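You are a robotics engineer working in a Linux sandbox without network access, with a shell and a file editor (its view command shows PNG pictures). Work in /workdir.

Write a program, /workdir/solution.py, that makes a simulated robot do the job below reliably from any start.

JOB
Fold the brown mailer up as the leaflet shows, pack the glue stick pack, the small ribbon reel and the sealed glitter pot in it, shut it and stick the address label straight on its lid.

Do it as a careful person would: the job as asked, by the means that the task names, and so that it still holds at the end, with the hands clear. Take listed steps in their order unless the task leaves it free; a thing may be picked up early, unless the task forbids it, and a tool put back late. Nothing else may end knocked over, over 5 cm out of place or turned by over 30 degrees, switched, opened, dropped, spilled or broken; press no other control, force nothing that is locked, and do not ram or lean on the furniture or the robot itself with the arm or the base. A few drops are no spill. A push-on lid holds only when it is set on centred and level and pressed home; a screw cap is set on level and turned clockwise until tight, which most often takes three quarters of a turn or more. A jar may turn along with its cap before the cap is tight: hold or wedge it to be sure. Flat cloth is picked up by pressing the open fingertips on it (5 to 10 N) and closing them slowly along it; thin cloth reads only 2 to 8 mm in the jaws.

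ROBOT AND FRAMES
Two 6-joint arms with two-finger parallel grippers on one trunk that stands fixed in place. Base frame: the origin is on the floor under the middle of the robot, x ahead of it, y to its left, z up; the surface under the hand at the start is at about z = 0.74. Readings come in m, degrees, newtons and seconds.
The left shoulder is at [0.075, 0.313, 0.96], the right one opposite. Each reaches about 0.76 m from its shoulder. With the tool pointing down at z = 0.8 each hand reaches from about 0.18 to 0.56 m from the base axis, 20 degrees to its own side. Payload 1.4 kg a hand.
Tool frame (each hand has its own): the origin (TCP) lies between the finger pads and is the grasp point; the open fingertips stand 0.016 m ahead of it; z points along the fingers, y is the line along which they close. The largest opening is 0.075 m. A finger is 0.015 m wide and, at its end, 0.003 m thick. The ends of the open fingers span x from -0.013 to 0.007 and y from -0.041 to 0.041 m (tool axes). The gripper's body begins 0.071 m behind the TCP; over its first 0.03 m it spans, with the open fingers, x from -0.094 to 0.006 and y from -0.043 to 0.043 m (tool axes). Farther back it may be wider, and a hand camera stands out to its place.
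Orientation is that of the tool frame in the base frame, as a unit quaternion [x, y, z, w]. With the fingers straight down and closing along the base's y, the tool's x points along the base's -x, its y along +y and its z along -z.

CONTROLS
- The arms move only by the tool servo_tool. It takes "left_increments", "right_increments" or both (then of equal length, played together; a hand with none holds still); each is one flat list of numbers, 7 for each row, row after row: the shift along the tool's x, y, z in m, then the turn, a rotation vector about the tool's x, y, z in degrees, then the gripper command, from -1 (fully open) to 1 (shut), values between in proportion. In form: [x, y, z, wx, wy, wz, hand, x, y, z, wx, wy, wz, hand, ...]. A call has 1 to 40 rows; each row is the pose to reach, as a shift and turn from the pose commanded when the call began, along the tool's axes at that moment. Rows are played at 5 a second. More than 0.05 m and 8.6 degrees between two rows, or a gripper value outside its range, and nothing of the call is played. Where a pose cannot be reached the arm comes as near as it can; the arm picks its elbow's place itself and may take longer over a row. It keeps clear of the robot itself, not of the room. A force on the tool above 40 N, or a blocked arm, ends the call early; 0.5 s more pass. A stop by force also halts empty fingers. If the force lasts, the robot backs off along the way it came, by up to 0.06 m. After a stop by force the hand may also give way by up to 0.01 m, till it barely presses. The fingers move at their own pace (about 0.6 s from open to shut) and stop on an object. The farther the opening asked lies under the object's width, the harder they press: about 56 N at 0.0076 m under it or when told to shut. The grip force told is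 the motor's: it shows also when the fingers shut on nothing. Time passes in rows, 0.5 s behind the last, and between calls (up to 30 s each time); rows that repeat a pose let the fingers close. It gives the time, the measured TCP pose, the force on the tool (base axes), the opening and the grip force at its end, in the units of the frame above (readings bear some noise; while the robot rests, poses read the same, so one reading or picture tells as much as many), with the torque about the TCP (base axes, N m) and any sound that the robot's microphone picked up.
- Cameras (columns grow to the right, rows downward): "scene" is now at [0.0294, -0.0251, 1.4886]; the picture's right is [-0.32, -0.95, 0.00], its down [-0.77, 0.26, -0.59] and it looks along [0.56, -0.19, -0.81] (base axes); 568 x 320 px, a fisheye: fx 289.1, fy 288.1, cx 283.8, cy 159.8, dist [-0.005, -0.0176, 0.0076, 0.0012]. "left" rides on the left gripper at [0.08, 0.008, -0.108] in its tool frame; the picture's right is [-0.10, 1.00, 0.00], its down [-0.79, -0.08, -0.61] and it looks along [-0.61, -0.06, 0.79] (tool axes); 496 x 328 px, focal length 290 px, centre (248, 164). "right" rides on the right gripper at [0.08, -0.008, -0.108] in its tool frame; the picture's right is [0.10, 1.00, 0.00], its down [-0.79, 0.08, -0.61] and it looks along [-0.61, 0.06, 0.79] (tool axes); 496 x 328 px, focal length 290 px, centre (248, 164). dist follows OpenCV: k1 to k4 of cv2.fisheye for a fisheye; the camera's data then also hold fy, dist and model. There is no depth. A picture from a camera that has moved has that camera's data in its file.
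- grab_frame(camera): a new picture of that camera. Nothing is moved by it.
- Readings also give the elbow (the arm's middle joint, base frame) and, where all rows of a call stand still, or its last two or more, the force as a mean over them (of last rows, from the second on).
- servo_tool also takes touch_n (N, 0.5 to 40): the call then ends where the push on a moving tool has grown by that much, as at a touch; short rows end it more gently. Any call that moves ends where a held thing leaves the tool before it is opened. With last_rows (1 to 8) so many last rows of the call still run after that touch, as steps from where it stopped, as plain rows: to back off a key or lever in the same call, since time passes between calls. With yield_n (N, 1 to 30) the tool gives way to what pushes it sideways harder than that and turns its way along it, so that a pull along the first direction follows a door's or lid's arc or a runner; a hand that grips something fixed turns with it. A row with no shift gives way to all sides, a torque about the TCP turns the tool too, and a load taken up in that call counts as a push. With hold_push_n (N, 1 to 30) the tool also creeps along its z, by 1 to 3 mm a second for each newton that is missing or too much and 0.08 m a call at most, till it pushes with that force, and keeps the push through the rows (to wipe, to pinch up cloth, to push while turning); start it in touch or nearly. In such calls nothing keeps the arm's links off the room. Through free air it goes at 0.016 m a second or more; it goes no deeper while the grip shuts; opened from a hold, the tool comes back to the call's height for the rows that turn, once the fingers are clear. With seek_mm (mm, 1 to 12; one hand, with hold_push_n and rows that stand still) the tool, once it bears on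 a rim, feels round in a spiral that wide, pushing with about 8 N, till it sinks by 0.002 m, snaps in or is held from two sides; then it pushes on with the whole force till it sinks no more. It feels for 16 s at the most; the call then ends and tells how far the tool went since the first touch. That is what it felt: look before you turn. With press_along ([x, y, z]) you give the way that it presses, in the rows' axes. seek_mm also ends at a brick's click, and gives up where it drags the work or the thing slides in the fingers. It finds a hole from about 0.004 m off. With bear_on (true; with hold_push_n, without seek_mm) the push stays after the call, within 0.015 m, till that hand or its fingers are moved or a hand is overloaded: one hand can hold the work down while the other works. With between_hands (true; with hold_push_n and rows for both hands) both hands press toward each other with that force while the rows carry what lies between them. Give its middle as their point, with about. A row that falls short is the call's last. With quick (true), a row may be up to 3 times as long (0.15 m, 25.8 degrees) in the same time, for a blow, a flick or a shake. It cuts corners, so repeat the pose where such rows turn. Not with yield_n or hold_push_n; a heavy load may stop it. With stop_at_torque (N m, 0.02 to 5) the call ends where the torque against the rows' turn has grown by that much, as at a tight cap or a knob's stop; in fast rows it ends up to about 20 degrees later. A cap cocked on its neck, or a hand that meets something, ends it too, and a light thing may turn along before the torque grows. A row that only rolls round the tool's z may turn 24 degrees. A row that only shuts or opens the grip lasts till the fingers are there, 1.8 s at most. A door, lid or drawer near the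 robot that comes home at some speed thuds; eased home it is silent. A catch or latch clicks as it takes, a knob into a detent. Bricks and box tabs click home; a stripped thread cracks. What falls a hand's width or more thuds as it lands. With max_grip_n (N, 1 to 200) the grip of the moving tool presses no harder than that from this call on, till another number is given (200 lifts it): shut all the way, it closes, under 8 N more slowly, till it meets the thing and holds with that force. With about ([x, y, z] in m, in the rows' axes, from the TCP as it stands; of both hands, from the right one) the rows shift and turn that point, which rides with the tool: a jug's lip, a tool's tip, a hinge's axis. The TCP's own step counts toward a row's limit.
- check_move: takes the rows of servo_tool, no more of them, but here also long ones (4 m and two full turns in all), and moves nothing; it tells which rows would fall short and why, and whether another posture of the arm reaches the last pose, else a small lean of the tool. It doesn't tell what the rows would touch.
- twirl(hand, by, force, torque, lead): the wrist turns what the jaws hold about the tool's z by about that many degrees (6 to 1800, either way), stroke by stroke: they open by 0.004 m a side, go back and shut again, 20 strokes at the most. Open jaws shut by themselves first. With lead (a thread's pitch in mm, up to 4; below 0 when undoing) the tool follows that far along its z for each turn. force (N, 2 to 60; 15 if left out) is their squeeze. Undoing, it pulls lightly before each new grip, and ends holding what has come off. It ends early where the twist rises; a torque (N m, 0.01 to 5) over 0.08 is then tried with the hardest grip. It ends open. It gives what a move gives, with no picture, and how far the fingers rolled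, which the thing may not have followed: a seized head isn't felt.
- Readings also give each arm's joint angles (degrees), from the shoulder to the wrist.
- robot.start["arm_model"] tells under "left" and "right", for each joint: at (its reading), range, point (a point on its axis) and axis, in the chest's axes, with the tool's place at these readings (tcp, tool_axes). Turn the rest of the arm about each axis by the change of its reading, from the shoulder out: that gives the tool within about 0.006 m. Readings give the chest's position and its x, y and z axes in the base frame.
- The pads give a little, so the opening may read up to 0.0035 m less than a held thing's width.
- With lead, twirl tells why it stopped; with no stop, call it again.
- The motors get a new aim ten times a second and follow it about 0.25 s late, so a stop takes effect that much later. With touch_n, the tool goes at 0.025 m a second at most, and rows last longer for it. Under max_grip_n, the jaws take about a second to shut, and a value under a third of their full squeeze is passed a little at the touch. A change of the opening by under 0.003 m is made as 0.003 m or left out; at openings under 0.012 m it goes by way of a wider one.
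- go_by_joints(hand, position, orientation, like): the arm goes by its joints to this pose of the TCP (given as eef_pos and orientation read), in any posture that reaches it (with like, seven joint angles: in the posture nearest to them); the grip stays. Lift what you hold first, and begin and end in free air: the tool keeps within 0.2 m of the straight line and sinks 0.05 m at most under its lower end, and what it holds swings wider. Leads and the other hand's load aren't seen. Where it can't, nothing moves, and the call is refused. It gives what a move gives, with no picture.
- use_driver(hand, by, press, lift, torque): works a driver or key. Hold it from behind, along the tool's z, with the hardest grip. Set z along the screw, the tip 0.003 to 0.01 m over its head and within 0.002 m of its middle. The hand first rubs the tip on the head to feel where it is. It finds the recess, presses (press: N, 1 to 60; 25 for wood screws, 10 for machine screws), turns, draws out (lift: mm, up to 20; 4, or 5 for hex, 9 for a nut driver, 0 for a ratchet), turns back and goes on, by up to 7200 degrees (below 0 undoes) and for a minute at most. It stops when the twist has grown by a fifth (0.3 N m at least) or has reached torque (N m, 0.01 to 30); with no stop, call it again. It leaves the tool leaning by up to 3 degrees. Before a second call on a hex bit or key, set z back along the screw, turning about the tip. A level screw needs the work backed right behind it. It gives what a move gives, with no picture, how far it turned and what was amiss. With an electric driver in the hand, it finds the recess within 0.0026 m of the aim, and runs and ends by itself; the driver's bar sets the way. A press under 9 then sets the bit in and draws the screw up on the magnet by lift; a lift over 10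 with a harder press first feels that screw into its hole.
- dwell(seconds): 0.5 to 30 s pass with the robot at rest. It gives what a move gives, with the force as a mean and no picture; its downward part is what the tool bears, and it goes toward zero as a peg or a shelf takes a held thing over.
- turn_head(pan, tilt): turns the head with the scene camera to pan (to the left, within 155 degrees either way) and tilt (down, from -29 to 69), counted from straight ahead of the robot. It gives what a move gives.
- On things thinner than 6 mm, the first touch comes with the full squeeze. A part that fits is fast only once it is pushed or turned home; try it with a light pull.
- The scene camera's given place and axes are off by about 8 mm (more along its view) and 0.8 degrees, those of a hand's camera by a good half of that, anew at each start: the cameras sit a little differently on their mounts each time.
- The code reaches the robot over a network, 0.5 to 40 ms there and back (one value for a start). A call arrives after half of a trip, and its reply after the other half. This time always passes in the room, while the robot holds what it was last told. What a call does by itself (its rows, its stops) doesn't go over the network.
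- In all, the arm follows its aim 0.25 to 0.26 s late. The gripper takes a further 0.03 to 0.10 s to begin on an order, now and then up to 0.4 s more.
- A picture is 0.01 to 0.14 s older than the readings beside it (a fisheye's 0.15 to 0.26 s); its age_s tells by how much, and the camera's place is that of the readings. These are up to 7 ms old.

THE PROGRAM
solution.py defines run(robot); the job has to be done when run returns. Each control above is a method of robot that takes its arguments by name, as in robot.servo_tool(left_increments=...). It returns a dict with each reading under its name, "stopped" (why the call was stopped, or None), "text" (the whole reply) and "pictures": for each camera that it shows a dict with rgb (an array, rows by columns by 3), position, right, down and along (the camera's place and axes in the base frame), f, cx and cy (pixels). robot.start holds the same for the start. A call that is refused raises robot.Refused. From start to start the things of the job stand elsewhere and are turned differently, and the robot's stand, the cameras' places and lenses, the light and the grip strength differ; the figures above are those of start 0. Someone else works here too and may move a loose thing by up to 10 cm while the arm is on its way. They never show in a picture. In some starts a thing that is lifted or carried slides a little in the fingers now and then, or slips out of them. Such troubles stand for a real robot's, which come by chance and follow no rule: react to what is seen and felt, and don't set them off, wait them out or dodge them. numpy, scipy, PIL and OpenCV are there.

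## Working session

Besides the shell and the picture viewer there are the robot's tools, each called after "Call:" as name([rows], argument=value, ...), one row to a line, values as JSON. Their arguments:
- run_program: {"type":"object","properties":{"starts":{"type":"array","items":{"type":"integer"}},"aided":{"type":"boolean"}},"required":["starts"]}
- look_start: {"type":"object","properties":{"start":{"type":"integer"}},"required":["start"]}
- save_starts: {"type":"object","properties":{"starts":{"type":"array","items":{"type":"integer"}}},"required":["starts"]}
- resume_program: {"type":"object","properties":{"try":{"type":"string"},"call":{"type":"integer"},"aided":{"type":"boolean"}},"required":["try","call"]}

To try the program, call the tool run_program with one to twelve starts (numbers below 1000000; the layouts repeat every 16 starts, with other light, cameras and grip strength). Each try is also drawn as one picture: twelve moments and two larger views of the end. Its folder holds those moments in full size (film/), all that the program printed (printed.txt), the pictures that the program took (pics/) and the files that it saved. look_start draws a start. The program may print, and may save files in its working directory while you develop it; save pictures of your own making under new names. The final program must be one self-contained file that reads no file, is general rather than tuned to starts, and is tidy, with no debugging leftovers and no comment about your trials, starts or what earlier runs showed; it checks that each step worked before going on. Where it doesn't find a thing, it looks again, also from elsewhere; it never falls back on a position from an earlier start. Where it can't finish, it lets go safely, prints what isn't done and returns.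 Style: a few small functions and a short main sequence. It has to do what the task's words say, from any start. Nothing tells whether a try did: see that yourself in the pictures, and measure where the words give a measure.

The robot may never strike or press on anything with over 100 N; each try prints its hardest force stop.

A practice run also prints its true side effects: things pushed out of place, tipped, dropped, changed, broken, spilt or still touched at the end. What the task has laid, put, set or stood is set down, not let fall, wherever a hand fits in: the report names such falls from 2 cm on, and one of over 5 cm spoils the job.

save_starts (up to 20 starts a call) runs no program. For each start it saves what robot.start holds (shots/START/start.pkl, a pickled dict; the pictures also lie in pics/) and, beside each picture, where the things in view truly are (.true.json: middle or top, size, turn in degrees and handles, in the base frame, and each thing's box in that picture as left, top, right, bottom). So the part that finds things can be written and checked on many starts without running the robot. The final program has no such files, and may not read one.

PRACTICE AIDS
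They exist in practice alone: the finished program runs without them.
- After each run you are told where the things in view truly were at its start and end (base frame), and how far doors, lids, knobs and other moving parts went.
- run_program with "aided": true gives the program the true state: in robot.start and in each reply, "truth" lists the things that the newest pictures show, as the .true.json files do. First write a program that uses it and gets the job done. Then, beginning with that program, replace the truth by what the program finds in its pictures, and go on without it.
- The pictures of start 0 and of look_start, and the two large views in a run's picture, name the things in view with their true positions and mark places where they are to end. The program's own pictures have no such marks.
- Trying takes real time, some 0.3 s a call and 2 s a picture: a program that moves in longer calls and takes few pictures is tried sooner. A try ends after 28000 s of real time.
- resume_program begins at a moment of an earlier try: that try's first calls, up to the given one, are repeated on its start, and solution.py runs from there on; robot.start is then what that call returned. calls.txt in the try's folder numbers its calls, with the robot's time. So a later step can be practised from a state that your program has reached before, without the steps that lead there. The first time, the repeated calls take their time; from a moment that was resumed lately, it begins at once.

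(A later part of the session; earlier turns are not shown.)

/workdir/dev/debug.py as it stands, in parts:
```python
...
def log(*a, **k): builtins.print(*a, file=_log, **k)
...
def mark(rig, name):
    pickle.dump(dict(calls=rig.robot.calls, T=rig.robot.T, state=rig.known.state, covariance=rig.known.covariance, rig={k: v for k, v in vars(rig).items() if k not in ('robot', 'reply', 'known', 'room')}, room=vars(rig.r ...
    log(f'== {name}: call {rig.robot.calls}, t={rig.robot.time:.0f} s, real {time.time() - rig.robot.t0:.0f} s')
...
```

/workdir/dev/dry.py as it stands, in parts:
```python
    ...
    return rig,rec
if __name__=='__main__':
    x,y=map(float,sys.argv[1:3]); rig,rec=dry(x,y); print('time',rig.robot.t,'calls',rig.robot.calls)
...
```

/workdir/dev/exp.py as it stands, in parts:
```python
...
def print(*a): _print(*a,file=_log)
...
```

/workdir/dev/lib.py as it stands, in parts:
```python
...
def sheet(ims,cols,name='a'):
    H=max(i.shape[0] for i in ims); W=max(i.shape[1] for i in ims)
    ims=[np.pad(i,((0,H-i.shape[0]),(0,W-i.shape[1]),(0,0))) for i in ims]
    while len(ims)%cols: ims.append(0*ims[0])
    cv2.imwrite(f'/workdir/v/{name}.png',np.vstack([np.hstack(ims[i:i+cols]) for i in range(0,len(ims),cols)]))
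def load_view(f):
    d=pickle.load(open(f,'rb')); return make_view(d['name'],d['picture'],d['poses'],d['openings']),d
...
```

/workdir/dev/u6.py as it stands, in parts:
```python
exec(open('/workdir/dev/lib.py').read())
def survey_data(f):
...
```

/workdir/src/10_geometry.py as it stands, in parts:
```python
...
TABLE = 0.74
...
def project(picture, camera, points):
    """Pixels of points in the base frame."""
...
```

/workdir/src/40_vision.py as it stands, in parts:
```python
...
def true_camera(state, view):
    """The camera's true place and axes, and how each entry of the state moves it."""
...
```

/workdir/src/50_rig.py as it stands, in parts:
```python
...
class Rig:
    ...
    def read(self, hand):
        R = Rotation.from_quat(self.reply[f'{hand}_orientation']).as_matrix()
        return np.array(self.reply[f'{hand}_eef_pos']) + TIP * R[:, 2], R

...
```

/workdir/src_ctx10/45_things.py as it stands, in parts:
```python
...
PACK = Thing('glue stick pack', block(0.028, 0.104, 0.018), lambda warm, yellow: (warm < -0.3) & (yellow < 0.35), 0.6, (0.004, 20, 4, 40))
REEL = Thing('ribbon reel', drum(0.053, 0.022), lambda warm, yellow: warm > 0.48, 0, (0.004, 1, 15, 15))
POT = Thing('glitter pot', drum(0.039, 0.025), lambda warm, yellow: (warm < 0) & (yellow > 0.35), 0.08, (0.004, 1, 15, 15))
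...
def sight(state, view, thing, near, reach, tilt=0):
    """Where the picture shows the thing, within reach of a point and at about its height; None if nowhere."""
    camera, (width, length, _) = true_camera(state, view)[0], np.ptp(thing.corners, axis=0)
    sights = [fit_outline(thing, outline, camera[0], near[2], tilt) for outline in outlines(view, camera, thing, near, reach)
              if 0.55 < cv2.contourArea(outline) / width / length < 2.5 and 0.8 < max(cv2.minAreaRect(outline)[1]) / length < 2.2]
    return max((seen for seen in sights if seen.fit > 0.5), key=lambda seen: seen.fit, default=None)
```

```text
truly, parts that move: brown mailer right front ear turns from 90 (shut) to 0 (open) degrees: -0 at the start, -0 to -0 on the way, -0 at the end; brown mailer right lid wing turns from 90 (shut) to 0 (open) degrees: 0 at the start, 0 to 0 on the way, 0 at the end; brown mailer right back ear turns from 90 (shut) to 0 (open) degrees: 0 at the start, 0 to 0 on the way, 0 at the end; brown mailer lid turns from 90 (shut) to 0 (open) degrees: -0 at the start, -0 to -0 on the way, -0 at the end; brown mailer back wall turns from 90 (shut) to 0 (open) degrees: -0 at the start, -0 to -0 on the way, -0 at the end; brown mailer right inner wall turns from 90 (shut) to 0 (open) degrees: -0 at the start, -0 to -0 on the way, -0 at the end; brown mailer right outer wall turns from 90 (shut) to 0 (open) degrees: -0 at the start, -0 to -0 on the way, -0 at the end; brown mailer right wall top turns from 90 (shut) to 0 (open) degrees: -0 at the start, -0 to -0 on the way, -0 at the end

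start 3: the program ran to its end; ended at 81 s after 40 calls; force stops 0; side effects: none; picture: runs/094_start3/film.png
truly, at the start (base frame, m): brown mailer middle [0.501, -0.127, 0.741], turned -15.0 degrees; glue stick pack middle [0.599, 0.298, 0.761], turned 120.0 degrees; brown mailer inside top [0.502, -0.123, 0.743], turned -15.0 degrees; small ribbon reel middle [0.427, 0.323, 0.764], turned -173.0 degrees; sealed glitter pot middle [0.367, 0.205, 0.765], turned -139.0 degrees; address label middle [0.436, -0.366, 0.815], turned -110.0 degrees; label feeder middle [0.479, -0.381, 0.777], turned -110.0 degrees; brown mailer left lid wing middle [0.448, 0.048, 0.741], turned to 0.0 degrees (shut 90.0, open 0.0); order parts board middle [0.482, 0.251, 0.746], turned -92.0 degrees; brown mailer left back ear middle [0.417, -0.025, 0.741], turned to 0.0 degrees (shut 90.0, open 0.0); brown mailer left inner wall middle [0.333, -0.082, 0.741], turned to -0.0 degrees (shut 90.0, open 0.0); brown mailer left wall top middle [0.361, -0.09, 0.741], turned to -0.0 degrees (shut 90.0, open 0.0); brown mailer left outer wall middle [0.39, -0.097, 0.741], turned to -0.0 degrees (shut 90.0, open 0.0); brown mailer tuck flap middle [0.559, 0.093, 0.741], turned to -0.0 degrees (shut 90.0, open 0.0); brown mailer lid middle [0.541, 0.023, 0.741], turned to -0.0 degrees (shut 90.0, open 0.0); brown mailer back wall middle [0.521, -0.051, 0.741], turned to -0.0 degrees (shut 90.0, open 0.0)
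truly, at the end (base frame, m): brown mailer middle [0.501, -0.127, 0.741], turned -15.0 degrees; glue stick pack middle [0.599, 0.298, 0.761], turned 120.0 degrees; brown mailer inside top [0.502, -0.123, 0.743], turned -15.0 degrees; small ribbon reel middle [0.427, 0.323, 0.764], turned -173.0 degrees; sealed glitter pot middle [0.367, 0.205, 0.765], turned -139.0 degrees; address label middle [0.436, -0.366, 0.815], turned -110.0 degrees; label feeder middle [0.479, -0.381, 0.777], turned -110.0 degrees; brown mailer left front ear middle [0.378, -0.173, 0.741], turned to -0.0 degrees (shut 90.0, open 0.0); brown mailer left lid wing middle [0.448, 0.048, 0.741], turned to 0.0 degrees (shut 90.0, open 0.0); brown mailer left back ear middle [0.417, -0.025, 0.741], turned to 0.0 degrees (shut 90.0, open 0.0); brown mailer left inner wall middle [0.333, -0.082, 0.741], turned to -0.0 degrees (shut 90.0, open 0.0); order parts board middle [0.482, 0.251, 0.746], turned -92.0 degrees; brown mailer left wall top middle [0.361, -0.09, 0.741], turned to -0.0 degrees (shut 90.0, open 0.0); brown mailer front wall middle [0.481, -0.202, 0.741], turned to 0.0 degrees (shut 90.0, open 0.0); brown mailer left outer wall middle [0.39, -0.097, 0.741], turned to -0.0 degrees (shut 90.0, open 0.0); brown mailer tuck flap middle [0.559, 0.093, 0.741], turned to -0.0 degrees (shut 90.0, open 0.0)
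truly, parts that move: brown mailer left lid wing turns from 90 (shut) to 0 (open) degrees: 0 at the start, 0 to 0 on the way, 0 at the end; brown mailer left back ear turns from 90 (shut) to 0 (open) degrees: 0 at the start, 0 to 0 on the way, 0 at the end; brown mailer left inner wall turns from 90 (shut) to 0 (open) degrees: -0 at the start, -0 to -0 on the way, -0 at the end; brown mailer left wall top turns from 90 (shut) to 0 (open) degrees: -0 at the start, -0 to -0 on the way, -0 at the end; brown mailer left outer wall turns from 90 (shut) to 0 (open) degrees: -0 at the start, -0 to -0 on the way, -0 at the end; brown mailer tuck flap turns from 90 (shut) to 0 (open) degrees: -0 at the start, -0 to -0 on the way, -0 at the end; brown mailer lid turns from 90 (shut) to 0 (open) degrees: -0 at the start, -0 to -0 on the way, -0 at the end; brown mailer back wall turns from 90 (shut) to 0 (open) degrees: -0 at the start, -0 to -0 on the way, -0 at the end

start 4: the program ran to its end; ended at 72 s after 40 calls; force stops 0; side effects: none; picture: runs/094_start4/film.png
truly, at the start (base frame, m): brown mailer middle [0.392, -0.023, 0.741], turned 8.0 degrees; glue stick pack middle [0.285, 0.384, 0.761], turned 71.0 degrees; brown mailer inside top [0.392, -0.019, 0.743], turned 8.0 degrees; small ribbon reel middle [0.352, 0.276, 0.764], turned -121.0 degrees; sealed glitter pot middle [0.372, 0.421, 0.765], turned -106.0 degrees; address label middle [0.322, -0.377, 0.815], turned -59.0 degrees; brown mailer left outer wall middle [0.279, -0.039, 0.741], turned to -0.0 degrees (shut 90.0, open 0.0); brown mailer left wall top middle [0.249, -0.043, 0.741], turned to -0.0 degrees (shut 90.0, open 0.0); brown mailer left inner wall middle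 [0.22, -0.047, 0.741], turned to -0.0 degrees (shut 90.0, open 0.0); brown mailer left back ear middle [0.276, 0.038, 0.741], turned to 0.0 degrees (shut 90.0, open 0.0); brown mailer left front ear middle [0.297, -0.114, 0.741], turned to -0.0 degrees (shut 90.0, open 0.0); brown mailer tuck flap middle [0.361, 0.202, 0.741], turned to -0.0 degrees (shut 90.0, open 0.0); order parts board middle [0.388, 0.352, 0.746], turned -79.0 degrees; brown mailer back wall middle [0.382, 0.054, 0.741], turned to -0.0 degrees (shut 90.0, open 0.0); brown mailer front wall middle [0.403, -0.1, 0.741], turned to 0.0 degrees (shut 90.0, open 0.0); brown mailer left lid wing middle [0.276, 0.117, 0.741], turned to 0.0 degrees (shut 90.0, open 0.0)
truly, at the end (base frame, m): brown mailer middle [0.392, -0.023, 0.741], turned 8.0 degrees; glue stick pack middle [0.285, 0.384, 0.761], turned 71.0 degrees; brown mailer inside top [0.392, -0.019, 0.743], turned 8.0 degrees; small ribbon reel middle [0.352, 0.276, 0.764], turned -121.0 degrees; sealed glitter pot middle [0.372, 0.421, 0.765], turned -106.0 degrees; address label middle [0.322, -0.377, 0.815], turned -59.0 degrees; label feeder middle [0.361, -0.354, 0.777], turned -59.0 degrees; brown mailer left lid wing middle [0.276, 0.117, 0.741], turned to 0.0 degrees (shut 90.0, open 0.0); brown mailer tuck flap middle [0.361, 0.202, 0.741], turned to -0.0 degrees (shut 90.0, open 0.0); brown mailer lid middle [0.371, 0.13, 0.741], turned to -0.0 degrees (shut 90.0, open 0.0); brown mailer left front ear middle [0.297, -0.114, 0.741], turned to -0.0 degrees (shut 90.0, open 0.0); brown mailer left back ear middle [0.276, 0.038, 0.741], turned to 0.0 degrees (shut 90.0, open 0.0); order parts board middle [0.388, 0.352, 0.746],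 turned -79.0 degrees; brown mailer back wall middle [0.382, 0.054, 0.741], turned to -0.0 degrees (shut 90.0, open 0.0); brown mailer front wall middle [0.403, -0.1, 0.741], turned to 0.0 degrees (shut 90.0, open 0.0); brown mailer right lid wing middle [0.466, 0.144, 0.741], turned to 0.0 degrees (shut 90.0, open 0.0)
truly, parts that move: brown mailer left outer wall turns from 90 (shut) to 0 (open) degrees: -0 at the start, -0 to -0 on the way, -0 at the end; brown mailer left wall top turns from 90 (shut) to 0 (open) degrees: -0 at the start, -0 to -0 on the way, -0 at the end; brown mailer left inner wall turns from 90 (shut) to 0 (open) degrees: -0 at the start, -0 to -0 on the way, -0 at the end; brown mailer left back ear turns from 90 (shut) to 0 (open) degrees: 0 at the start, 0 to 0 on the way, 0 at the end; brown mailer left front ear turns from 90 (shut) to 0 (open) degrees: -0 at the start, -0 to -0 on the way, -0 at the end; brown mailer tuck flap turns from 90 (shut) to 0 (open) degrees: -0 at the start, -0 to -0 on the way, -0 at the end; brown mailer back wall turns from 90 (shut) to 0 (open) degrees: -0 at the start, -0 to -0 on the way, -0 at the end; brown mailer front wall turns from 90 (shut) to 0 (open) degrees: 0 at the start, 0 to 0 on the way, 0 at the end

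start 5: the program ran to its end; ended at 79 s after 40 calls; force stops 0; side effects: none; picture: runs/094_start5/film.png
truly, at the start (base frame, m): brown mailer middle [0.433, -0.063, 0.741], turned 133.0 degrees; glue stick pack middle [0.402, 0.225, 0.761], turned -56.0 degrees; brown mailer inside top [0.43, -0.065, 0.743], turned 133.0 degrees; small ribbon reel middle [0.309, 0.156, 0.761], turned -132.0 degrees; sealed glitter pot middle [0.333, 0.304, 0.765], turned -148.0 degrees; address label middle [0.361, -0.404, 0.815], turned -75.0 degrees; brown mailer lid middle [0.321, -0.168, 0.741], turned to -0.0 degrees (shut 90.0, open 0.0); brown mailer right lid wing middle [0.254, -0.099, 0.741], turned to 0.0 degrees (shut 90.0, open 0.0); brown mailer right inner wall middle [0.314, 0.064, 0.741], turned to -0.0 degrees (shut 90.0, open 0.0); brown mailer back wall middle [0.376, -0.116, 0.741], turned to -0.0 degrees (shut 90.0, open 0.0); brown mailer tuck flap middle [0.268, -0.218, 0.741], turned to -0.0 degrees (shut 90.0, open 0.0); brown mailer right wall top middle [0.334, 0.043, 0.741], turned to -0.0 degrees (shut 90.0, open 0.0); brown mailer right back ear middle [0.304, -0.037, 0.741], turned to 0.0 degrees (shut 90.0, open 0.0); order parts board middle [0.359, 0.231, 0.746], turned -113.0 degrees; brown mailer right outer wall middle [0.355, 0.021, 0.741], turned to -0.0 degrees (shut 90.0, open 0.0); brown mailer right front ear middle [0.416, 0.068, 0.741], turned to -0.0 degrees (shut 90.0, open 0.0)
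truly, at the end (base frame, m): brown mailer middle [0.433, -0.063, 0.741], turned 133.0 degrees; glue stick pack middle [0.402, 0.225, 0.761], turned -56.0 degrees; brown mailer inside top [0.43, -0.065, 0.743], turned 133.0 degrees; small ribbon reel middle [0.309, 0.156, 0.761], turned -132.0 degrees; sealed glitter pot middle [0.333, 0.304, 0.765], turned -148.0 degrees; address label middle [0.361, -0.404, 0.815], turned -75.0 degrees; brown mailer tuck flap middle [0.268, -0.218, 0.741], turned to -0.0 degrees (shut 90.0, open 0.0); order parts board middle [0.359, 0.231, 0.746], turned -113.0 degrees; label feeder middle [0.405, -0.391, 0.777], turned -75.0 degrees; brown mailer right inner wall middle [0.314, 0.064, 0.741], turned to -0.0 degrees (shut 90.0, open 0.0); brown mailer left lid wing middle [0.386, -0.239, 0.741], turned to 0.0 degrees (shut 90.0, open 0.0); brown mailer lid middle [0.321, -0.168, 0.741], turned to -0.0 degrees (shut 90.0, open 0.0); brown mailer right wall top middle [0.334, 0.043, 0.741], turned to -0.0 degrees (shut 90.0, open 0.0); brown mailer right outer wall middle [0.355, 0.021, 0.741], turned to -0.0 degrees (shut 90.0, open 0.0); brown mailer right front ear middle [0.416, 0.068, 0.741], turned to -0.0 degrees (shut 90.0, open 0.0); brown mailer right lid wing middle [0.254, -0.099, 0.741], turned to 0.0 degrees (shut 90.0, open 0.0)
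truly, parts that move: brown mailer lid turns from 90 (shut) to 0 (open) degrees: -0 at the start, -0 to -0 on the way, -0 at the end; brown mailer right lid wing turns from 90 (shut) to 0 (open) degrees: 0 at the start, 0 to 0 on the way, 0 at the end; brown mailer right inner wall turns from 90 (shut) to 0 (open) degrees: -0 at the start, -0 to -0 on the way, -0 at the end; brown mailer back wall turns from 90 (shut) to 0 (open) degrees: -0 at the start, -0 to -0 on the way, -0 at the end; brown mailer tuck flap turns from 90 (shut) to 0 (open) degrees: -0 at the start, -0 to -0 on the way, -0 at the end; brown mailer right wall top turns from 90 (shut) to 0 (open) degrees: -0 at the start, -0 to -0 on the way, -0 at the end; brown mailer right back ear turns from 90 (shut) to 0 (open) degrees: 0 at the start, 0 to 0 on the way, 0 at the end; brown mailer right outer wall turns from 90 (shut) to 0 (open) degrees: -0 at the start, -0 to -0 on the way, -0 at the end

start 6: the program ran to its end; ended at 72 s after 40 calls; force stops 0; side effects: none; picture: runs/094_start6/film.png
truly, at the start (base frame, m): brown mailer middle [0.35, 0.024, 0.741], turned -157.0 degrees; glue stick pack middle [0.328, 0.304, 0.76], turned -124.0 degrees; brown mailer inside top [0.351, 0.02, 0.743], turned -157.0 degrees; small ribbon reel middle [0.437, 0.34, 0.764], turned 0.0 degrees; sealed glitter pot middle [0.318, 0.482, 0.76], turned -146.0 degrees; address label middle [0.319, -0.298, 0.815], turned -94.0 degrees; brown mailer right outer wall middle [0.244, -0.021, 0.741], turned to -0.0 degrees (shut 90.0, open 0.0); brown mailer right wall top middle [0.216, -0.033, 0.741], turned to -0.0 degrees (shut 90.0, open 0.0); brown mailer right back ear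 middle [0.281, -0.089, 0.741], turned to 0.0 degrees (shut 90.0, open 0.0); brown mailer right inner wall middle [0.19, -0.044, 0.741], turned to -0.0 degrees (shut 90.0, open 0.0); brown mailer right front ear middle [0.221, 0.052, 0.741], turned to -0.0 degrees (shut 90.0, open 0.0); brown mailer back wall middle [0.38, -0.048, 0.741], turned to -0.0 degrees (shut 90.0, open 0.0); brown mailer front wall middle [0.319, 0.095, 0.741], turned to 0.0 degrees (shut 90.0, open 0.0); brown mailer right lid wing middle [0.322, -0.157, 0.741], turned to 0.0 degrees (shut 90.0, open 0.0); order parts board middle [0.401, 0.399, 0.746], turned -83.0 degrees; brown mailer lid middle [0.41, -0.119, 0.741], turned to -0.0 degrees (shut 90.0, open 0.0)
truly, at the end (base frame, m): brown mailer middle [0.35, 0.024, 0.741], turned -157.0 degrees; glue stick pack middle [0.328, 0.304, 0.76], turned -124.0 degrees; brown mailer inside top [0.351, 0.02, 0.743], turned -157.0 degrees; small ribbon reel middle [0.437, 0.34, 0.764], turned 0.0 degrees; sealed glitter pot middle [0.318, 0.482, 0.76], turned -146.0 degrees; address label middle [0.319, -0.298, 0.815], turned -94.0 degrees; label feeder middle [0.364, -0.301, 0.777], turned -94.0 degrees; brown mailer right lid wing middle [0.322, -0.157, 0.741], turned to 0.0 degrees (shut 90.0, open 0.0); brown mailer right back ear middle [0.281, -0.089, 0.741], turned to 0.0 degrees (shut 90.0, open 0.0); brown mailer front wall middle [0.319, 0.095, 0.741], turned to 0.0 degrees (shut 90.0, open 0.0); brown mailer lid middle [0.41, -0.119, 0.741], turned to -0.0 degrees (shut 90.0, open 0.0); brown mailer tuck flap middle [0.439, -0.186, 0.741], turned to -0.0 degrees (shut 90.0, open 0.0); order parts board middle [0.401, 0.399, 0.746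], turned -83.0 degrees; brown mailer left front ear middle [0.419, 0.136, 0.741], turned to -0.0 degrees (shut 90.0, open 0.0); brown mailer right inner wall middle [0.19, -0.044, 0.741], turned to -0.0 degrees (shut 90.0, open 0.0); brown mailer right wall top middle [0.216, -0.033, 0.741], turned to -0.0 degrees (shut 90.0, open 0.0)
truly, parts that move: brown mailer right outer wall turns from 90 (shut) to 0 (open) degrees: -0 at the start, -0 to -0 on the way, -0 at the end; brown mailer right wall top turns from 90 (shut) to 0 (open) degrees: -0 at the start, -0 to -0 on the way, -0 at the end; brown mailer right back ear turns from 90 (shut) to 0 (open) degrees: 0 at the start, 0 to 0 on the way, 0 at the end; brown mailer right inner wall turns from 90 (shut) to 0 (open) degrees: -0 at the start, -0 to -0 on the way, -0 at the end; brown mailer right front ear turns from 90 (shut) to 0 (open) degrees: -0 at the start, -0 to -0 on the way, -0 at the end; brown mailer back wall turns from 90 (shut) to 0 (open) degrees: -0 at the start, -0 to -0 on the way, -0 at the end; brown mailer front wall turns from 90 (shut) to 0 (open) degrees: 0 at the start, 0 to 0 on the way, 0 at the end; brown mailer right lid wing turns from 90 (shut) to 0 (open) degrees: 0 at the start, 0 to 0 on the way, 0 at the end

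start 7: the program ran to its end; ended at 79 s after 40 calls; force stops 0; side effects: none; picture: runs/094_start7/film.png
truly, at the start (base frame, m): brown mailer middle [0.453, -0.046, 0.741], turned 117.0 degrees; glue stick pack middle [0.464, 0.342, 0.761], turned 144.0 degrees; brown mailer inside top [0.449, -0.048, 0.743], turned 117.0 degrees; small ribbon reel middle [0.378, 0.214, 0.76], turned -48.0 degrees; sealed glitter pot middle [0.355, 0.373, 0.765], turned 120.0 degrees; address label middle [0.41, -0.413, 0.815], turned -74.0 degrees; brown mailer lid middle [0.316, -0.117, 0.741], turned to -0.0 degrees (shut 90.0, open 0.0); brown mailer tuck flap middle [0.251, -0.15, 0.741], turned to -0.0 degrees (shut 90.0, open 0.0); brown mailer back wall middle [0.383, -0.082, 0.741], turned to -0.0 degrees (shut 90.0, open 0.0); brown mailer right lid wing middle [0.271, -0.032, 0.741], turned to 0.0 degrees (shut 90.0, open 0.0); brown mailer left lid wing middle [0.359, -0.203, 0.741], turned to 0.0 degrees (shut 90.0, open 0.0); brown mailer right back ear middle [0.336, 0.014, 0.741], turned to 0.0 degrees (shut 90.0, open 0.0); brown mailer left back ear middle [0.434, -0.177, 0.741], turned to 0.0 degrees (shut 90.0, open 0.0); brown mailer right outer wall middle [0.401, 0.056, 0.741], turned to -0.0 degrees (shut 90.0, open 0.0); brown mailer left outer wall middle [0.505, -0.149, 0.741], turned to -0.0 degrees (shut 90.0, open 0.0); brown mailer right inner wall middle [0.374, 0.108, 0.741], turned to 0.0 degrees (shut 90.0, open 0.0)
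truly, at the end (base frame, m): brown mailer middle [0.453, -0.046, 0.741], turned 117.0 degrees; glue stick pack middle [0.464, 0.342, 0.761], turned 144.0 degrees; brown mailer inside top [0.449, -0.048, 0.743], turned 117.0 degrees; small ribbon reel middle [0.378, 0.214, 0.76], turned -48.0 degrees; sealed glitter pot middle [0.355, 0.373, 0.765], turned 120.0 degrees; address label middle [0.41, -0.413, 0.815], turned -74.0 degrees; brown mailer left lid wing middle [0.359, -0.203, 0.741], turned to 0.0 degrees (shut 90.0, open 0.0); brown mailer right inner wall middle [0.374, 0.108, 0.741], turned to 0.0 degrees (shut 90.0, open 0.0); brown mailer tuck flap middle [0.251, -0.15, 0.741], turned to -0.0 degrees (shut 90.0, open 0.0); brown mailer right wall top middle [0.387, 0.083, 0.741], turned to -0.0 degrees (shut 90.0, open 0.0); brown mailer lid middle [0.316, -0.117, 0.741], turned to -0.0 degrees (shut 90.0, open 0.0); label feeder middle [0.454, -0.401, 0.777], turned -74.0 degrees; order parts board middle [0.414, 0.307, 0.746], turned -88.0 degrees; brown mailer right back ear middle [0.336, 0.014, 0.741], turned to 0.0 degrees (shut 90.0, open 0.0); brown mailer right outer wall middle [0.401, 0.056, 0.741], turned to -0.0 degrees (shut 90.0, open 0.0); brown mailer left back ear middle [0.434, -0.177, 0.741], turned to 0.0 degrees (shut 90.0, open 0.0)
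truly, parts that move: brown mailer lid turns from 90 (shut) to 0 (open) degrees: -0 at the start, -0 to -0 on the way, -0 at the end; brown mailer tuck flap turns from 90 (shut) to 0 (open) degrees: -0 at the start, -0 to -0 on the way, -0 at the end; brown mailer back wall turns from 90 (shut) to 0 (open) degrees: -0 at the start, -0 to -0 on the way, -0 at the end; brown mailer right lid wing turns from 90 (shut) to 0 (open) degrees: 0 at the start, 0 to 0 on the way, 0 at the end; brown mailer left lid wing turns from 90 (shut) to 0 (open) degrees: 0 at the start, 0 to 0 on the way, 0 at the end; brown mailer right back ear turns from 90 (shut) to 0 (open) degrees: 0 at the start, 0 to 0 on the way, 0 at the end; brown mailer left back ear turns from 90 (shut) to 0 (open) degrees: 0 at the start, 0 to 0 on the way, 0 at the end; brown mailer right outer wall turns from 90 (shut) to 0 (open) degrees: -0 at the start, -0 to -0 on the way, -0 at the end

start 8: the program ran to its end; ended at 78 s after 42 calls; force stops 0; side effects: none; picture: runs/094_start8/film.png
truly, at the start (base frame, m): brown mailer middle [0.435, -0.078, 0.741], turned -104.0 degrees; glue stick pack middle [0.566, 0.317, 0.761], turned -85.0 degrees; brown mailer inside top [0.438, -0.078, 0.743], turned -104.0 degrees; small ribbon reel middle [0.447, 0.254, 0.764], turned -3.0 degrees; sealed glitter pot middle [0.425, 0.342, 0.765], turned -71.0 degrees; address label middle [0.511, -0.366, 0.815], turned -82.0 degrees; brown mailer right front ear middle [0.334, -0.163, 0.741], turned to -0.0 degrees (shut 90.0, open 0.0); brown mailer front wall middle [0.359, -0.059, 0.741], turned to 0.0 degrees (shut 90.0, open 0.0); brown mailer right outer wall middle [0.407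, -0.189, 0.741], turned to -0.0 degrees (shut 90.0, open 0.0); brown mailer right wall top middle [0.399, -0.218, 0.741], turned to -0.0 degrees (shut 90.0, open 0.0); brown mailer right inner wall middle [0.392, -0.246, 0.741], turned to -0.0 degrees (shut 90.0, open 0.0); brown mailer left front ear middle [0.386, 0.045, 0.741], turned to -0.0 degrees (shut 90.0, open 0.0); brown mailer right back ear middle [0.483, -0.2, 0.741], turned to 0.0 degrees (shut 90.0, open 0.0); brown mailer back wall middle [0.51, -0.097, 0.741], turned to -0.0 degrees (shut 90.0, open 0.0); brown mailer left outer wall middle [0.463, 0.034, 0.741], turned to -0.0 degrees (shut 90.0, open 0.0); brown mailer left wall top middle [0.47, 0.063, 0.741], turned to -0.0 degrees (shut 90.0, open 0.0)
truly, at the end (base frame, m): brown mailer middle [0.435, -0.078, 0.741], turned -104.0 degrees; glue stick pack middle [0.566, 0.317, 0.761], turned -85.0 degrees; brown mailer inside top [0.438, -0.078, 0.743], turned -104.0 degrees; small ribbon reel middle [0.447, 0.254, 0.764], turned -3.0 degrees; sealed glitter pot middle [0.425, 0.342, 0.765], turned -71.0 degrees; address label middle [0.511, -0.366, 0.815], turned -82.0 degrees; brown mailer right inner wall middle [0.392, -0.246, 0.741], turned to -0.0 degrees (shut 90.0, open 0.0); brown mailer left front ear middle [0.386, 0.045, 0.741], turned to -0.0 degrees (shut 90.0, open 0.0); brown mailer right front ear middle [0.334, -0.163, 0.741], turned to -0.0 degrees (shut 90.0, open 0.0); brown mailer right wall top middle [0.399, -0.218, 0.741], turned to -0.0 degrees (shut 90.0, open 0.0); brown mailer right outer wall middle [0.407, -0.189, 0.741], turned to -0.0 degrees (shut 90.0, open 0.0); brown mailer left inner wall middle [0.477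, 0.091, 0.741], turned to -0.0 degrees (shut 90.0, open 0.0); brown mailer left wall top middle [0.47, 0.063, 0.741], turned to -0.0 degrees (shut 90.0, open 0.0); brown mailer left outer wall middle [0.463, 0.034, 0.741], turned to -0.0 degrees (shut 90.0, open 0.0); brown mailer front wall middle [0.359, -0.059, 0.741], turned to 0.0 degrees (shut 90.0, open 0.0); order parts board middle [0.453, 0.322, 0.746], turned -98.0 degrees
truly, parts that move: brown mailer right front ear turns from 90 (shut) to 0 (open) degrees: -0 at the start, -0 to -0 on the way, -0 at the end; brown mailer front wall turns from 90 (shut) to 0 (open) degrees: 0 at the start, 0 to 0 on the way, 0 at the end; brown mailer right outer wall turns from 90 (shut) to 0 (open) degrees: -0 at the start, -0 to -0 on the way, -0 at the end; brown mailer right wall top turns from 90 (shut) to 0 (open) degrees: -0 at the start, -0 to -0 on the way, -0 at the end; brown mailer right inner wall turns from 90 (shut) to 0 (open) degrees: -0 at the start, -0 to -0 on the way, -0 at the end; brown mailer left front ear turns from 90 (shut) to 0 (open) degrees: -0 at the start, -0 to -0 on the way, -0 at the end; brown mailer right back ear turns from 90 (shut) to 0 (open) degrees: 0 at the start, 0 to 0 on the way, 0 at the end; brown mailer back wall turns from 90 (shut) to 0 (open) degrees: -0 at the start, -0 to -0 on the way, -0 at the end

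start 9: the program ran to its end; ended at 74 s after 40 calls; force stops 0; side effects: none; picture: runs/094_start9/film.png
truly, at the start (base frame, m): brown mailer middle [0.428, 0.02, 0.741], turned -122.0 degrees; glue stick pack middle [0.567, 0.437, 0.757], turned -169.0 degrees; brown mailer inside top [0.431, 0.018, 0.743], turned -122.0 degrees; small ribbon reel middle [0.495, 0.286, 0.764], turned 36.0 degrees; sealed glitter pot middle [0.448, 0.405, 0.765], turned 146.0 degrees; address label middle [0.488, -0.289, 0.815], turned -122.0 degrees; label feeder middle [0.527, -0.314, 0.777], turned -122.0 degrees; brown mailer right inner wall middle [0.336, -0.128, 0.741], turned to -0.0 degrees (shut 90.0, open 0.0); brown mailer right wall top middle [0.351, -0.103, 0.741], turned to -0.0 degrees (shut 90.0, open 0.0); order parts board middle [0.49, 0.346, 0.746], turned -90.0 degrees; brown mailer right back ear middle [0.436, -0.112, 0.741], turned to 0.0 degrees (shut 90.0, open 0.0); brown mailer right outer wall middle [0.367, -0.078, 0.741], turned to -0.0 degrees (shut 90.0, open 0.0); brown mailer right lid wing middle [0.509, -0.144, 0.741], turned to 0.0 degrees (shut 90.0, open 0.0); brown mailer right front ear middle [0.306, -0.031, 0.741], turned to -0.0 degrees (shut 90.0, open 0.0)
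truly, at the end (base frame, m): brown mailer middle [0.428, 0.02, 0.741], turned -122.0 degrees; glue stick pack middle [0.567, 0.437, 0.757], turned -169.0 degrees; brown mailer inside top [0.431, 0.018, 0.743], turned -122.0 degrees; small ribbon reel middle [0.495, 0.286, 0.764], turned 36.0 degrees; sealed glitter pot middle [0.448, 0.405, 0.765], turned 146.0 degrees; address label middle [0.488, -0.289, 0.815], turned -122.0 degrees; brown mailer right inner wall middle [0.336, -0.128, 0.741], turned to -0.0 degrees (shut 90.0, open 0.0); brown mailer right wall top middle [0.351, -0.103, 0.741], turned to -0.0 degrees (shut 90.0, open 0.0); brown mailer right outer wall middle [0.367, -0.078, 0.741], turned to -0.0 degrees (shut 90.0, open 0.0); brown mailer right front ear middle [0.306, -0.031, 0.741], turned to -0.0 degrees (shut 90.0, open 0.0); brown mailer left front ear middle [0.419, 0.151, 0.741], turned to -0.0 degrees (shut 90.0, open 0.0); brown mailer right back ear middle [0.436, -0.112, 0.741], turned to 0.0 degrees (shut 90.0, open 0.0); brown mailer front wall middle [0.362, 0.061, 0.741], turned to 0.0 degrees (shut 90.0, open 0.0); order parts board middle [0.49, 0.346, 0.746], turned -90.0 degrees; label feeder middle [0.527, -0.314, 0.777], turned -122.0 degrees; brown mailer right lid wing middle [0.509, -0.144, 0.741], turned to 0.0 degrees (shut 90.0, open 0.0)
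truly, parts that move: brown mailer right inner wall turns from 90 (shut) to 0 (open) degrees: -0 at the start, -0 to -0 on the way, -0 at the end; brown mailer right wall top turns from 90 (shut) to 0 (open) degrees: -0 at the start, -0 to -0 on the way, -0 at the end; brown mailer right back ear turns from 90 (shut) to 0 (open) degrees: 0 at the start, 0 to 0 on the way, 0 at the end; brown mailer right outer wall turns from 90 (shut) to 0 (open) degrees: -0 at the start, -0 to -0 on the way, -0 at the end; brown mailer right lid wing turns from 90 (shut) to 0 (open) degrees: 0 at the start, 0 to 0 on the way, 0 at the end; brown mailer right front ear turns from 90 (shut) to 0 (open) degrees: -0 at the start, -0 to -0 on the way, -0 at the end; brown mailer back wall turns from 90 (shut) to 0 (open) degrees: -0 at the start, -0 to -0 on the way, -0 at the end; brown mailer front wall turns from 90 (shut) to 0 (open) degrees: 0 at the start, 0 to 0 on the way, 0 at the end

start 10: the program ran to its end; ended at 73 s after 40 calls; force stops 0; side effects: none; picture: runs/094_start10/film.png
truly, at the start (base frame, m): brown mailer middle [0.334, -0.08, 0.741], turned -132.0 degrees; glue stick pack middle [0.442, 0.246, 0.761], turned -96.0 degrees; brown mailer inside top [0.337, -0.083, 0.743], turned -132.0 degrees; small ribbon reel middle [0.218, 0.183, 0.76], turned 42.0 degrees; sealed glitter pot middle [0.372, 0.235, 0.765], turned -140.0 degrees; address label middle [0.312, -0.443, 0.815], turned -110.0 degrees; brown mailer right outer wall middle [0.257, -0.166, 0.741], turned to -0.0 degrees (shut 90.0, open 0.0); brown mailer right back ear middle [0.32, -0.211, 0.741], turned to 0.0 degrees (shut 90.0, open 0.0); brown mailer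 right wall top middle [0.238, -0.189, 0.741], turned to -0.0 degrees (shut 90.0, open 0.0); brown mailer right inner wall middle [0.218, -0.21, 0.741], turned to -0.0 degrees (shut 90.0, open 0.0); brown mailer back wall middle [0.392, -0.132, 0.741], turned to -0.0 degrees (shut 90.0, open 0.0); brown mailer right front ear middle [0.205, -0.11, 0.741], turned to -0.0 degrees (shut 90.0, open 0.0); brown mailer front wall middle [0.276, -0.029, 0.741], turned to 0.0 degrees (shut 90.0, open 0.0); brown mailer right lid wing middle [0.386, -0.255, 0.741], turned to 0.0 degrees (shut 90.0, open 0.0); brown mailer lid middle [0.449, -0.183, 0.741], turned to -0.0 degrees (shut 90.0, open 0.0); brown mailer left back ear middle [0.462, -0.051, 0.741], turned to 0.0 degrees (shut 90.0, open 0.0)
truly, at the end (base frame, m): brown mailer middle [0.334, -0.08, 0.741], turned -132.0 degrees; glue stick pack middle [0.442, 0.246, 0.761], turned -96.0 degrees; brown mailer inside top [0.337, -0.083, 0.743], turned -132.0 degrees; small ribbon reel middle [0.218, 0.183, 0.76], turned 42.0 degrees; sealed glitter pot middle [0.372, 0.235, 0.765], turned -140.0 degrees; address label middle [0.312, -0.443, 0.815], turned -110.0 degrees; label feeder middle [0.355, -0.459, 0.777], turned -110.0 degrees; order parts board middle [0.357, 0.254, 0.746], turned -96.0 degrees; brown mailer right inner wall middle [0.218, -0.21, 0.741], turned to -0.0 degrees (shut 90.0, open 0.0); brown mailer right back ear middle [0.32, -0.211, 0.741], turned to 0.0 degrees (shut 90.0, open 0.0); brown mailer left front ear middle [0.348, 0.051, 0.741], turned to -0.0 degrees (shut 90.0, open 0.0); brown mailer right wall top middle [0.238, -0.189, 0.741], turned to -0.0 degrees (shut 90.0, open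 0.0); brown mailer right lid wing middle [0.386, -0.255, 0.741], turned to 0.0 degrees (shut 90.0, open 0.0); brown mailer right outer wall middle [0.257, -0.166, 0.741], turned to -0.0 degrees (shut 90.0, open 0.0); brown mailer front wall middle [0.276, -0.029, 0.741], turned to 0.0 degrees (shut 90.0, open 0.0); brown mailer left wall top middle [0.43, 0.028, 0.741], turned to -0.0 degrees (shut 90.0, open 0.0)
truly, parts that move: brown mailer right outer wall turns from 90 (shut) to 0 (open) degrees: -0 at the start, -0 to -0 on the way, -0 at the end; brown mailer right back ear turns from 90 (shut) to 0 (open) degrees: 0 at the start, 0 to 0 on the way, 0 at the end; brown mailer right wall top turns from 90 (shut) to 0 (open) degrees: -0 at the start, -0 to -0 on the way, -0 at the end; brown mailer right inner wall turns from 90 (shut) to 0 (open) degrees: -0 at the start, -0 to -0 on the way, -0 at the end; brown mailer back wall turns from 90 (shut) to 0 (open) degrees: -0 at the start, -0 to -0 on the way, -0 at the end; brown mailer right front ear turns from 90 (shut) to 0 (open) degrees: -0 at the start, -0 to -0 on the way, -0 at the end; brown mailer front wall turns from 90 (shut) to 0 (open) degrees: 0 at the start, 0 to 0 on the way, 0 at the end; brown mailer right lid wing turns from 90 (shut) to 0 (open) degrees: 0 at the start, 0 to 0 on the way, 0 at the end

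start 11: the program ran to its end; ended at 72 s after 40 calls; force stops 0; side effects: none; picture: runs/094_start11/film.png
truly, at the start (base frame, m): brown mailer middle [0.447, -0.06, 0.741], turned 43.0 degrees; glue stick pack middle [0.493, 0.396, 0.754], turned 174.0 degrees; brown mailer inside top [0.445, -0.057, 0.743], turned 43.0 degrees; small ribbon reel middle [0.292, 0.367, 0.761], turned -98.0 degrees; sealed glitter pot middle [0.489, 0.279, 0.765], turned 4.0 degrees; address label middle [0.387, -0.323, 0.815], turned -59.0 degrees; order parts board middle [0.393, 0.284, 0.746], turned -86.0 degrees; brown mailer right lid wing middle [0.41, 0.119, 0.741], turned to 0.0 degrees (shut 90.0, open 0.0); brown mailer tuck flap middle [0.291, 0.105, 0.741], turned to -0.0 degrees (shut 90.0, open 0.0); brown mailer lid middle [0.341, 0.052, 0.741], turned to -0.0 degrees (shut 90.0, open 0.0); brown mailer right back ear middle [0.473, 0.07, 0.741], turned to 0.0 degrees (shut 90.0, open 0.0); label feeder middle [0.426, -0.299, 0.777], turned -59.0 degrees; brown mailer back wall middle [0.394, -0.003, 0.741], turned to -0.0 degrees (shut 90.0, open 0.0); brown mailer left lid wing middle [0.271, -0.013, 0.741], turned to 0.0 degrees (shut 90.0, open 0.0); brown mailer right outer wall middle [0.531, 0.019, 0.741], turned to -0.0 degrees (shut 90.0, open 0.0); brown mailer right wall top middle [0.553, 0.04, 0.741], turned to -0.0 degrees (shut 90.0, open 0.0)
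truly, at the end (base frame, m): brown mailer middle [0.447, -0.06, 0.741], turned 43.0 degrees; glue stick pack middle [0.493, 0.396, 0.754], turned 174.0 degrees; brown mailer inside top [0.445, -0.057, 0.743], turned 43.0 degrees; small ribbon reel middle [0.292, 0.367, 0.761], turned -98.0 degrees; sealed glitter pot middle [0.489, 0.279, 0.765], turned 4.0 degrees; address label middle [0.387, -0.323, 0.815], turned -59.0 degrees; brown mailer tuck flap middle [0.291, 0.105, 0.741], turned to -0.0 degrees (shut 90.0, open 0.0); label feeder middle [0.426, -0.299, 0.777], turned -59.0 degrees; brown mailer left inner wall middle [0.321, -0.179, 0.741], turned to -0.0 degrees (shut 90.0, open 0.0); brown mailer lid middle [0.341, 0.052, 0.741], turned to -0.0 degrees (shut 90.0, open 0.0); brown mailer right lid wing middle [0.41, 0.119, 0.741], turned to 0.0 degrees (shut 90.0, open 0.0); order parts board middle [0.393, 0.284, 0.746], turned -86.0 degrees; brown mailer left wall top middle [0.342, -0.159, 0.741], turned to -0.0 degrees (shut 90.0, open 0.0); brown mailer left lid wing middle [0.271, -0.013, 0.741], turned to 0.0 degrees (shut 90.0, open 0.0); brown mailer left outer wall middle [0.364, -0.139, 0.741], turned to -0.0 degrees (shut 90.0, open 0.0); brown mailer left front ear middle [0.422, -0.189, 0.741], turned to -0.0 degrees (shut 90.0, open 0.0)
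truly, parts that move: brown mailer right lid wing turns from 90 (shut) to 0 (open) degrees: 0 at the start, 0 to 0 on the way, 0 at the end; brown mailer tuck flap turns from 90 (shut) to 0 (open) degrees: -0 at the start, -0 to -0 on the way, -0 at the end; brown mailer lid turns from 90 (shut) to 0 (open) degrees: -0 at the start, -0 to -0 on the way, -0 at the end; brown mailer right back ear turns from 90 (shut) to 0 (open) degrees: 0 at the start, 0 to 0 on the way, 0 at the end; brown mailer back wall turns from 90 (shut) to 0 (open) degrees: -0 at the start, -0 to -0 on the way, -0 at the end; brown mailer left lid wing turns from 90 (shut) to 0 (open) degrees: 0 at the start, 0 to 0 on the way, 0 at the end; brown mailer right outer wall turns from 90 (shut) to 0 (open) degrees: -0 at the start, -0 to -0 on the way, -0 at the end; brown mailer right wall top turns from 90 (shut) to 0 (open) degrees: -0 at the start, -0 to -0 on the way, -0 at the end
```

```bash
cd /workdir; tail -12 runs/094_start0/log.txt | cut -c1-160; for s in 0 1 2 3 4 5 6 7 8 9 10 11; do echo "$s: $(grep -E 'spot left|peek' runs/094_start$s/log.txt | sed -E 's/^[0-9]+ +spot left //; s/glue stick |ribbon |glitter //; s/ y-?[0-9.]+//g' | tr '\n' ';' | cut -c1-200)"; done
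```

```text
37   spot scene glitter pot: (495 237 762) y-58.2 f0.97 | (491 235 765) y174 t0
38 peek: l(-306 99 102) e(-1 -0 -3) F(-0 -2 -0) w75 | (370 -67 741) -91 t0 
39   spot left glitter pot: (496 237 761) y-90.0 f0.98 | (491 235 765) y174 t0
edge 0.23600000000000002
36, in go
    if not run: get_ready(rig); log('edge', rig.room.edge); mark(rig, 's0')
                                                            ~~~~^^^^^^^^^^^
  File "solution.py", line 1889, in mark
    pickle.dump(dict(calls=rig.robot.calls, T=rig.robot.T, state=rig.known.state, covariance=rig.known.covariance, rig={k: v for k, v in vars(rig).items() if k 
    ~~~~~~~~~~~^^^^^^^^^^^^^^^^^^^^^^^^^^^^^^^^^^^^^^^^^^^^^^^^^^^^^^^^^^^^^^^^^^^^^^^^^^^^^^^^^^^^^^^^^^^^^^^^^^^^^^^^^^^^^^^^^^^^^^^^^^^^^^^^^^^^^^^^^^^^^^^^^
_pickle.PicklingError: Can't pickle <class '<run_path>.Way'>: import of module '<run_path>' failed

0: 30 peek: l(-462 -49 102) e(0 1 2) F(1 -1 0) w75 | (370 -67 741) -91 t0 ;pack: (353 375 759) f0.93 | (353 374 761) t0;34 peek: l(-377 185 107) e(1 2 4) F(1 -5 -1) w75 | (370 -67 741) -91 t0 ;reel: (588
1: 30 peek: l(-404 -117 91) e(0 4 3) F(-2 3 0) w75 | (471 -197 741) -123 t0 ;pack: (637 173 756) f0.93 | (633 179 761) t0;34 peek: l(-236 -245 103) e(-2 -5 1) F(-0 -0 0) w75 | (471 -197 741) -123 t0 ;ree
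2: 30 peek: l(92 -210 102) e(1 -1 2) F(3 1 -0) w75 | (447 -110 741) 163 t0 ;pack: (463 124 756) f0.95 | (453 117 761) t0;34 peek: l(187 -215 100) e(5 -0 -3) F(1 -1 -0) w75 | (447 -110 741) 163 t0 ;reel: 
3: 30 peek: l(-50 475 92) e(1 -3 4) F(-5 -4 0) w75 | (501 -127 741) -15 t0 ;pack: (598 296 758) f0.96 | (599 298 761) t0;34 peek: l(-204 415 101) e(3 -0 -1) F(-0 0 0) w75 | (501 -127 741) -15 t0 ;reel: (
4: 30 peek: l(-64 386 101) e(2 -2 1) F(-0 1 -0) w75 | (392 -23 741) 8 t0 ;pack: (285 388 758) f0.95 | (285 384 761) t0;34 peek: l(-19 311 103) e(0 -1 0) F(-2 -0 -0) w75 | (392 -23 741) 8 t0 ;reel: (355 2
5: 30 peek: l(269 -182 100) e(2 2 -0) F(1 2 -0) w75 | (433 -63 741) 133 t0 ;pack: (397 224 755) f0.93 | (402 225 761) t0;34 peek: l(268 -57 104) e(1 5 1) F(2 0 0) w75 | (433 -63 741) 133 t0 ;reel: (303 1
6: 30 peek: l(-59 -246 105) e(-1 -0 5) F(0 -0 1) w75 | (350 24 741) -157 t0 ;pack: (322 306 762) f0.95 | (328 304 760) t13;34 peek: l(-183 -265 99) e(1 1 -3) F(-1 -1 0) w75 | (350 24 741) -157 t0 ;reel: 
7: 30 peek: l(376 -175 99) e(-0 2 -1) F(-0 3 -0) w75 | (453 -46 741) 117 t0 ;pack: (470 340 757) f0.96 | (464 342 761) t0;34 peek: l(283 -36 101) e(4 2 -2) F(2 1 0) w75 | (453 -46 741) 117 t0 ;reel: (383
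8: 32 peek: l(-379 23 100) e(-3 1 3) F(-0 2 0) w74 | (435 -78 741) -104 t0 ;pack: (576 325 757) f0.96 | (566 317 761) t0;36 peek: l(-328 -91 97) e(-4 -3 -5) F(1 -3 0) w75 | (435 -78 741) -104 t0 ;reel: (
9: 30 peek: l(-398 -126 100) e(-2 3 0) F(-0 -0 0) w75 | (428 20 741) -122 t0 ;pack: (573 440 757) f0.93 | (567 437 757) t21;34 peek: l(-252 -101 98) e(2 -0 -4) F(2 -3 -1) w75 | (428 20 741) -122 t0 ;reel
10: 30 peek: l(-287 -111 104) e(-1 5 4) F(1 -3 -0) w75 | (334 -80 741) -132 t0 ;pack: (435 258 755) f0.94 | (442 246 761) t0;34 peek: l(-109 -264 102) e(-2 -2 -4) F(-1 -3 0) w75 | (334 -80 741) -132 t0 ;r
11: 30 peek: l(315 325 103) e(-2 -1 3) F(-2 1 0) w75 | (447 -60 741) 43 t0 ;pack: None | (493 396 754) t90;34 peek: l(162 409 104) e(2 -3 1) F(1 1 1) w75 | (447 -60 741) 43 t0 ;reel: (294 381 758) f0.91 |
```

```bash
cd /workdir; sed -i "s/if k not in ('robot', 'reply', 'known', 'room')/if k not in ('robot', 'reply', 'known', 'room', 'last')/" dev/debug.py; cat > dev/v1.py <<'E'
exec(open('/workdir/dev/lib.py').read())
import re
TRUE={'pack':(PACK,'glue stick pack'),'reel':(REEL,'small ribbon reel'),'pot':(POT,'sealed glitter pot')}
def cases(run='094',cam='left'):
    for d in sorted(glob.glob(f'/workdir/runs/{run}_*'),key=lambda d:int(d.split('start')[1])):
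        for l in open(d+'/log.txt'):
            m=re.match(rf'(\d+) +spot {cam} .*?(pack|reel|pot):',l)
            if m:
                v,D=load_view(f'{d}/view{int(m[1]):04d}.pkl'); t=D['truth'][TRUE[m[2]][1]]; M=D['truth']['brown mailer']
                yield d.split('start')[1],m[2],v,D,t,np.array(t['centre'])
if __name__=='__main__':
    ims=[]; o={}
    for s,k,v,D,t,c in cases():
        r=sight(D['state'],v,TRUE[k][0],np.r_[c[:2]+0.004,TABLE+0.02],0.17)
        o.setdefault(k,[]).append(f"{s}:"+('None' if not r else f'{np.round((r.centre-c)*1000).astype(int)}{r.fit:.2f}'.replace('  ',' ')))
        if k=='reel' or not r:
            p=project(v.picture,true_camera(D['state'],v)[0],c).astype(int); im=np.pad(v.picture['rgb'][...,::-1],((80,80),(80,80),(0,0)))[p[1]:p[1]+160,p[0]:p[0]+160]
            ims.append(cv2.resize(im,None,fx=1.3,fy=1.3))
    for k in o: print(k,' '.join(o[k]))
    v,D=load_view('/workdir/runs/093_start7/view0339.pkl'); p=project(v.picture,true_camera(D['state'],v)[0],np.array(D['truth']['small ribbon reel']['centre'])).astype(int)
    ims.append(cv2.resize(np.pad(v.picture['rgb'][...,::-1],((80,80),(80,80),(0,0)))[p[1]:p[1]+160,p[0]:p[0]+160],None,fx=1.3,fy=1.3))
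    sheet(ims,5)
E
python3 dev/v1.py
```

```text
pack 0:[ 0 1 -2]0.93 1:[ 3 -6 -4]0.93 2:[11 8 -6]0.95 3:[-1 -2 -3]0.96 4:[ 1 4 -2]0.96 5:[-6 -1 -5]0.92 6:[-6 2 1]0.95 7:[ 5 -2 -3]0.94 8:[ 9 8 -3]0.96 9:[3 3 5]0.91 10:[-7 11 -5]0.92 11:None
reel 0:[ 7 0 -6]0.70 1:[ -69 -140  -5]0.60 2:[10 3 -5]0.92 3:[ 6 -1 -10]0.62 4:[ 4 -2 -2]0.95 5:[-5 -3 -4]0.88 6:[1 2 1]0.92 7:[ 5 -2 -4]0.85 8:[11 -1 -3]0.94 9:[10 1 -1]0.94 10:[ 0 7 -4]0.65 11:[ 1 15 -1]0.91
pot 0:[ 6 2 -4]0.98 1:[ 1 -1 -4]0.98 2:[5 8 0]0.95 3:[-2 0 -3]0.98 4:[ 3 2 -4]0.96 5:[-2 5 -3]0.98 6:[-4 6 2]0.94 7:[ 7 3 -2]0.97 8:[10 1 -4]0.98 9:[10 3 -3]0.98 10:[-2 2 -6]0.98 11:[ 6 7 -3]0.98
```

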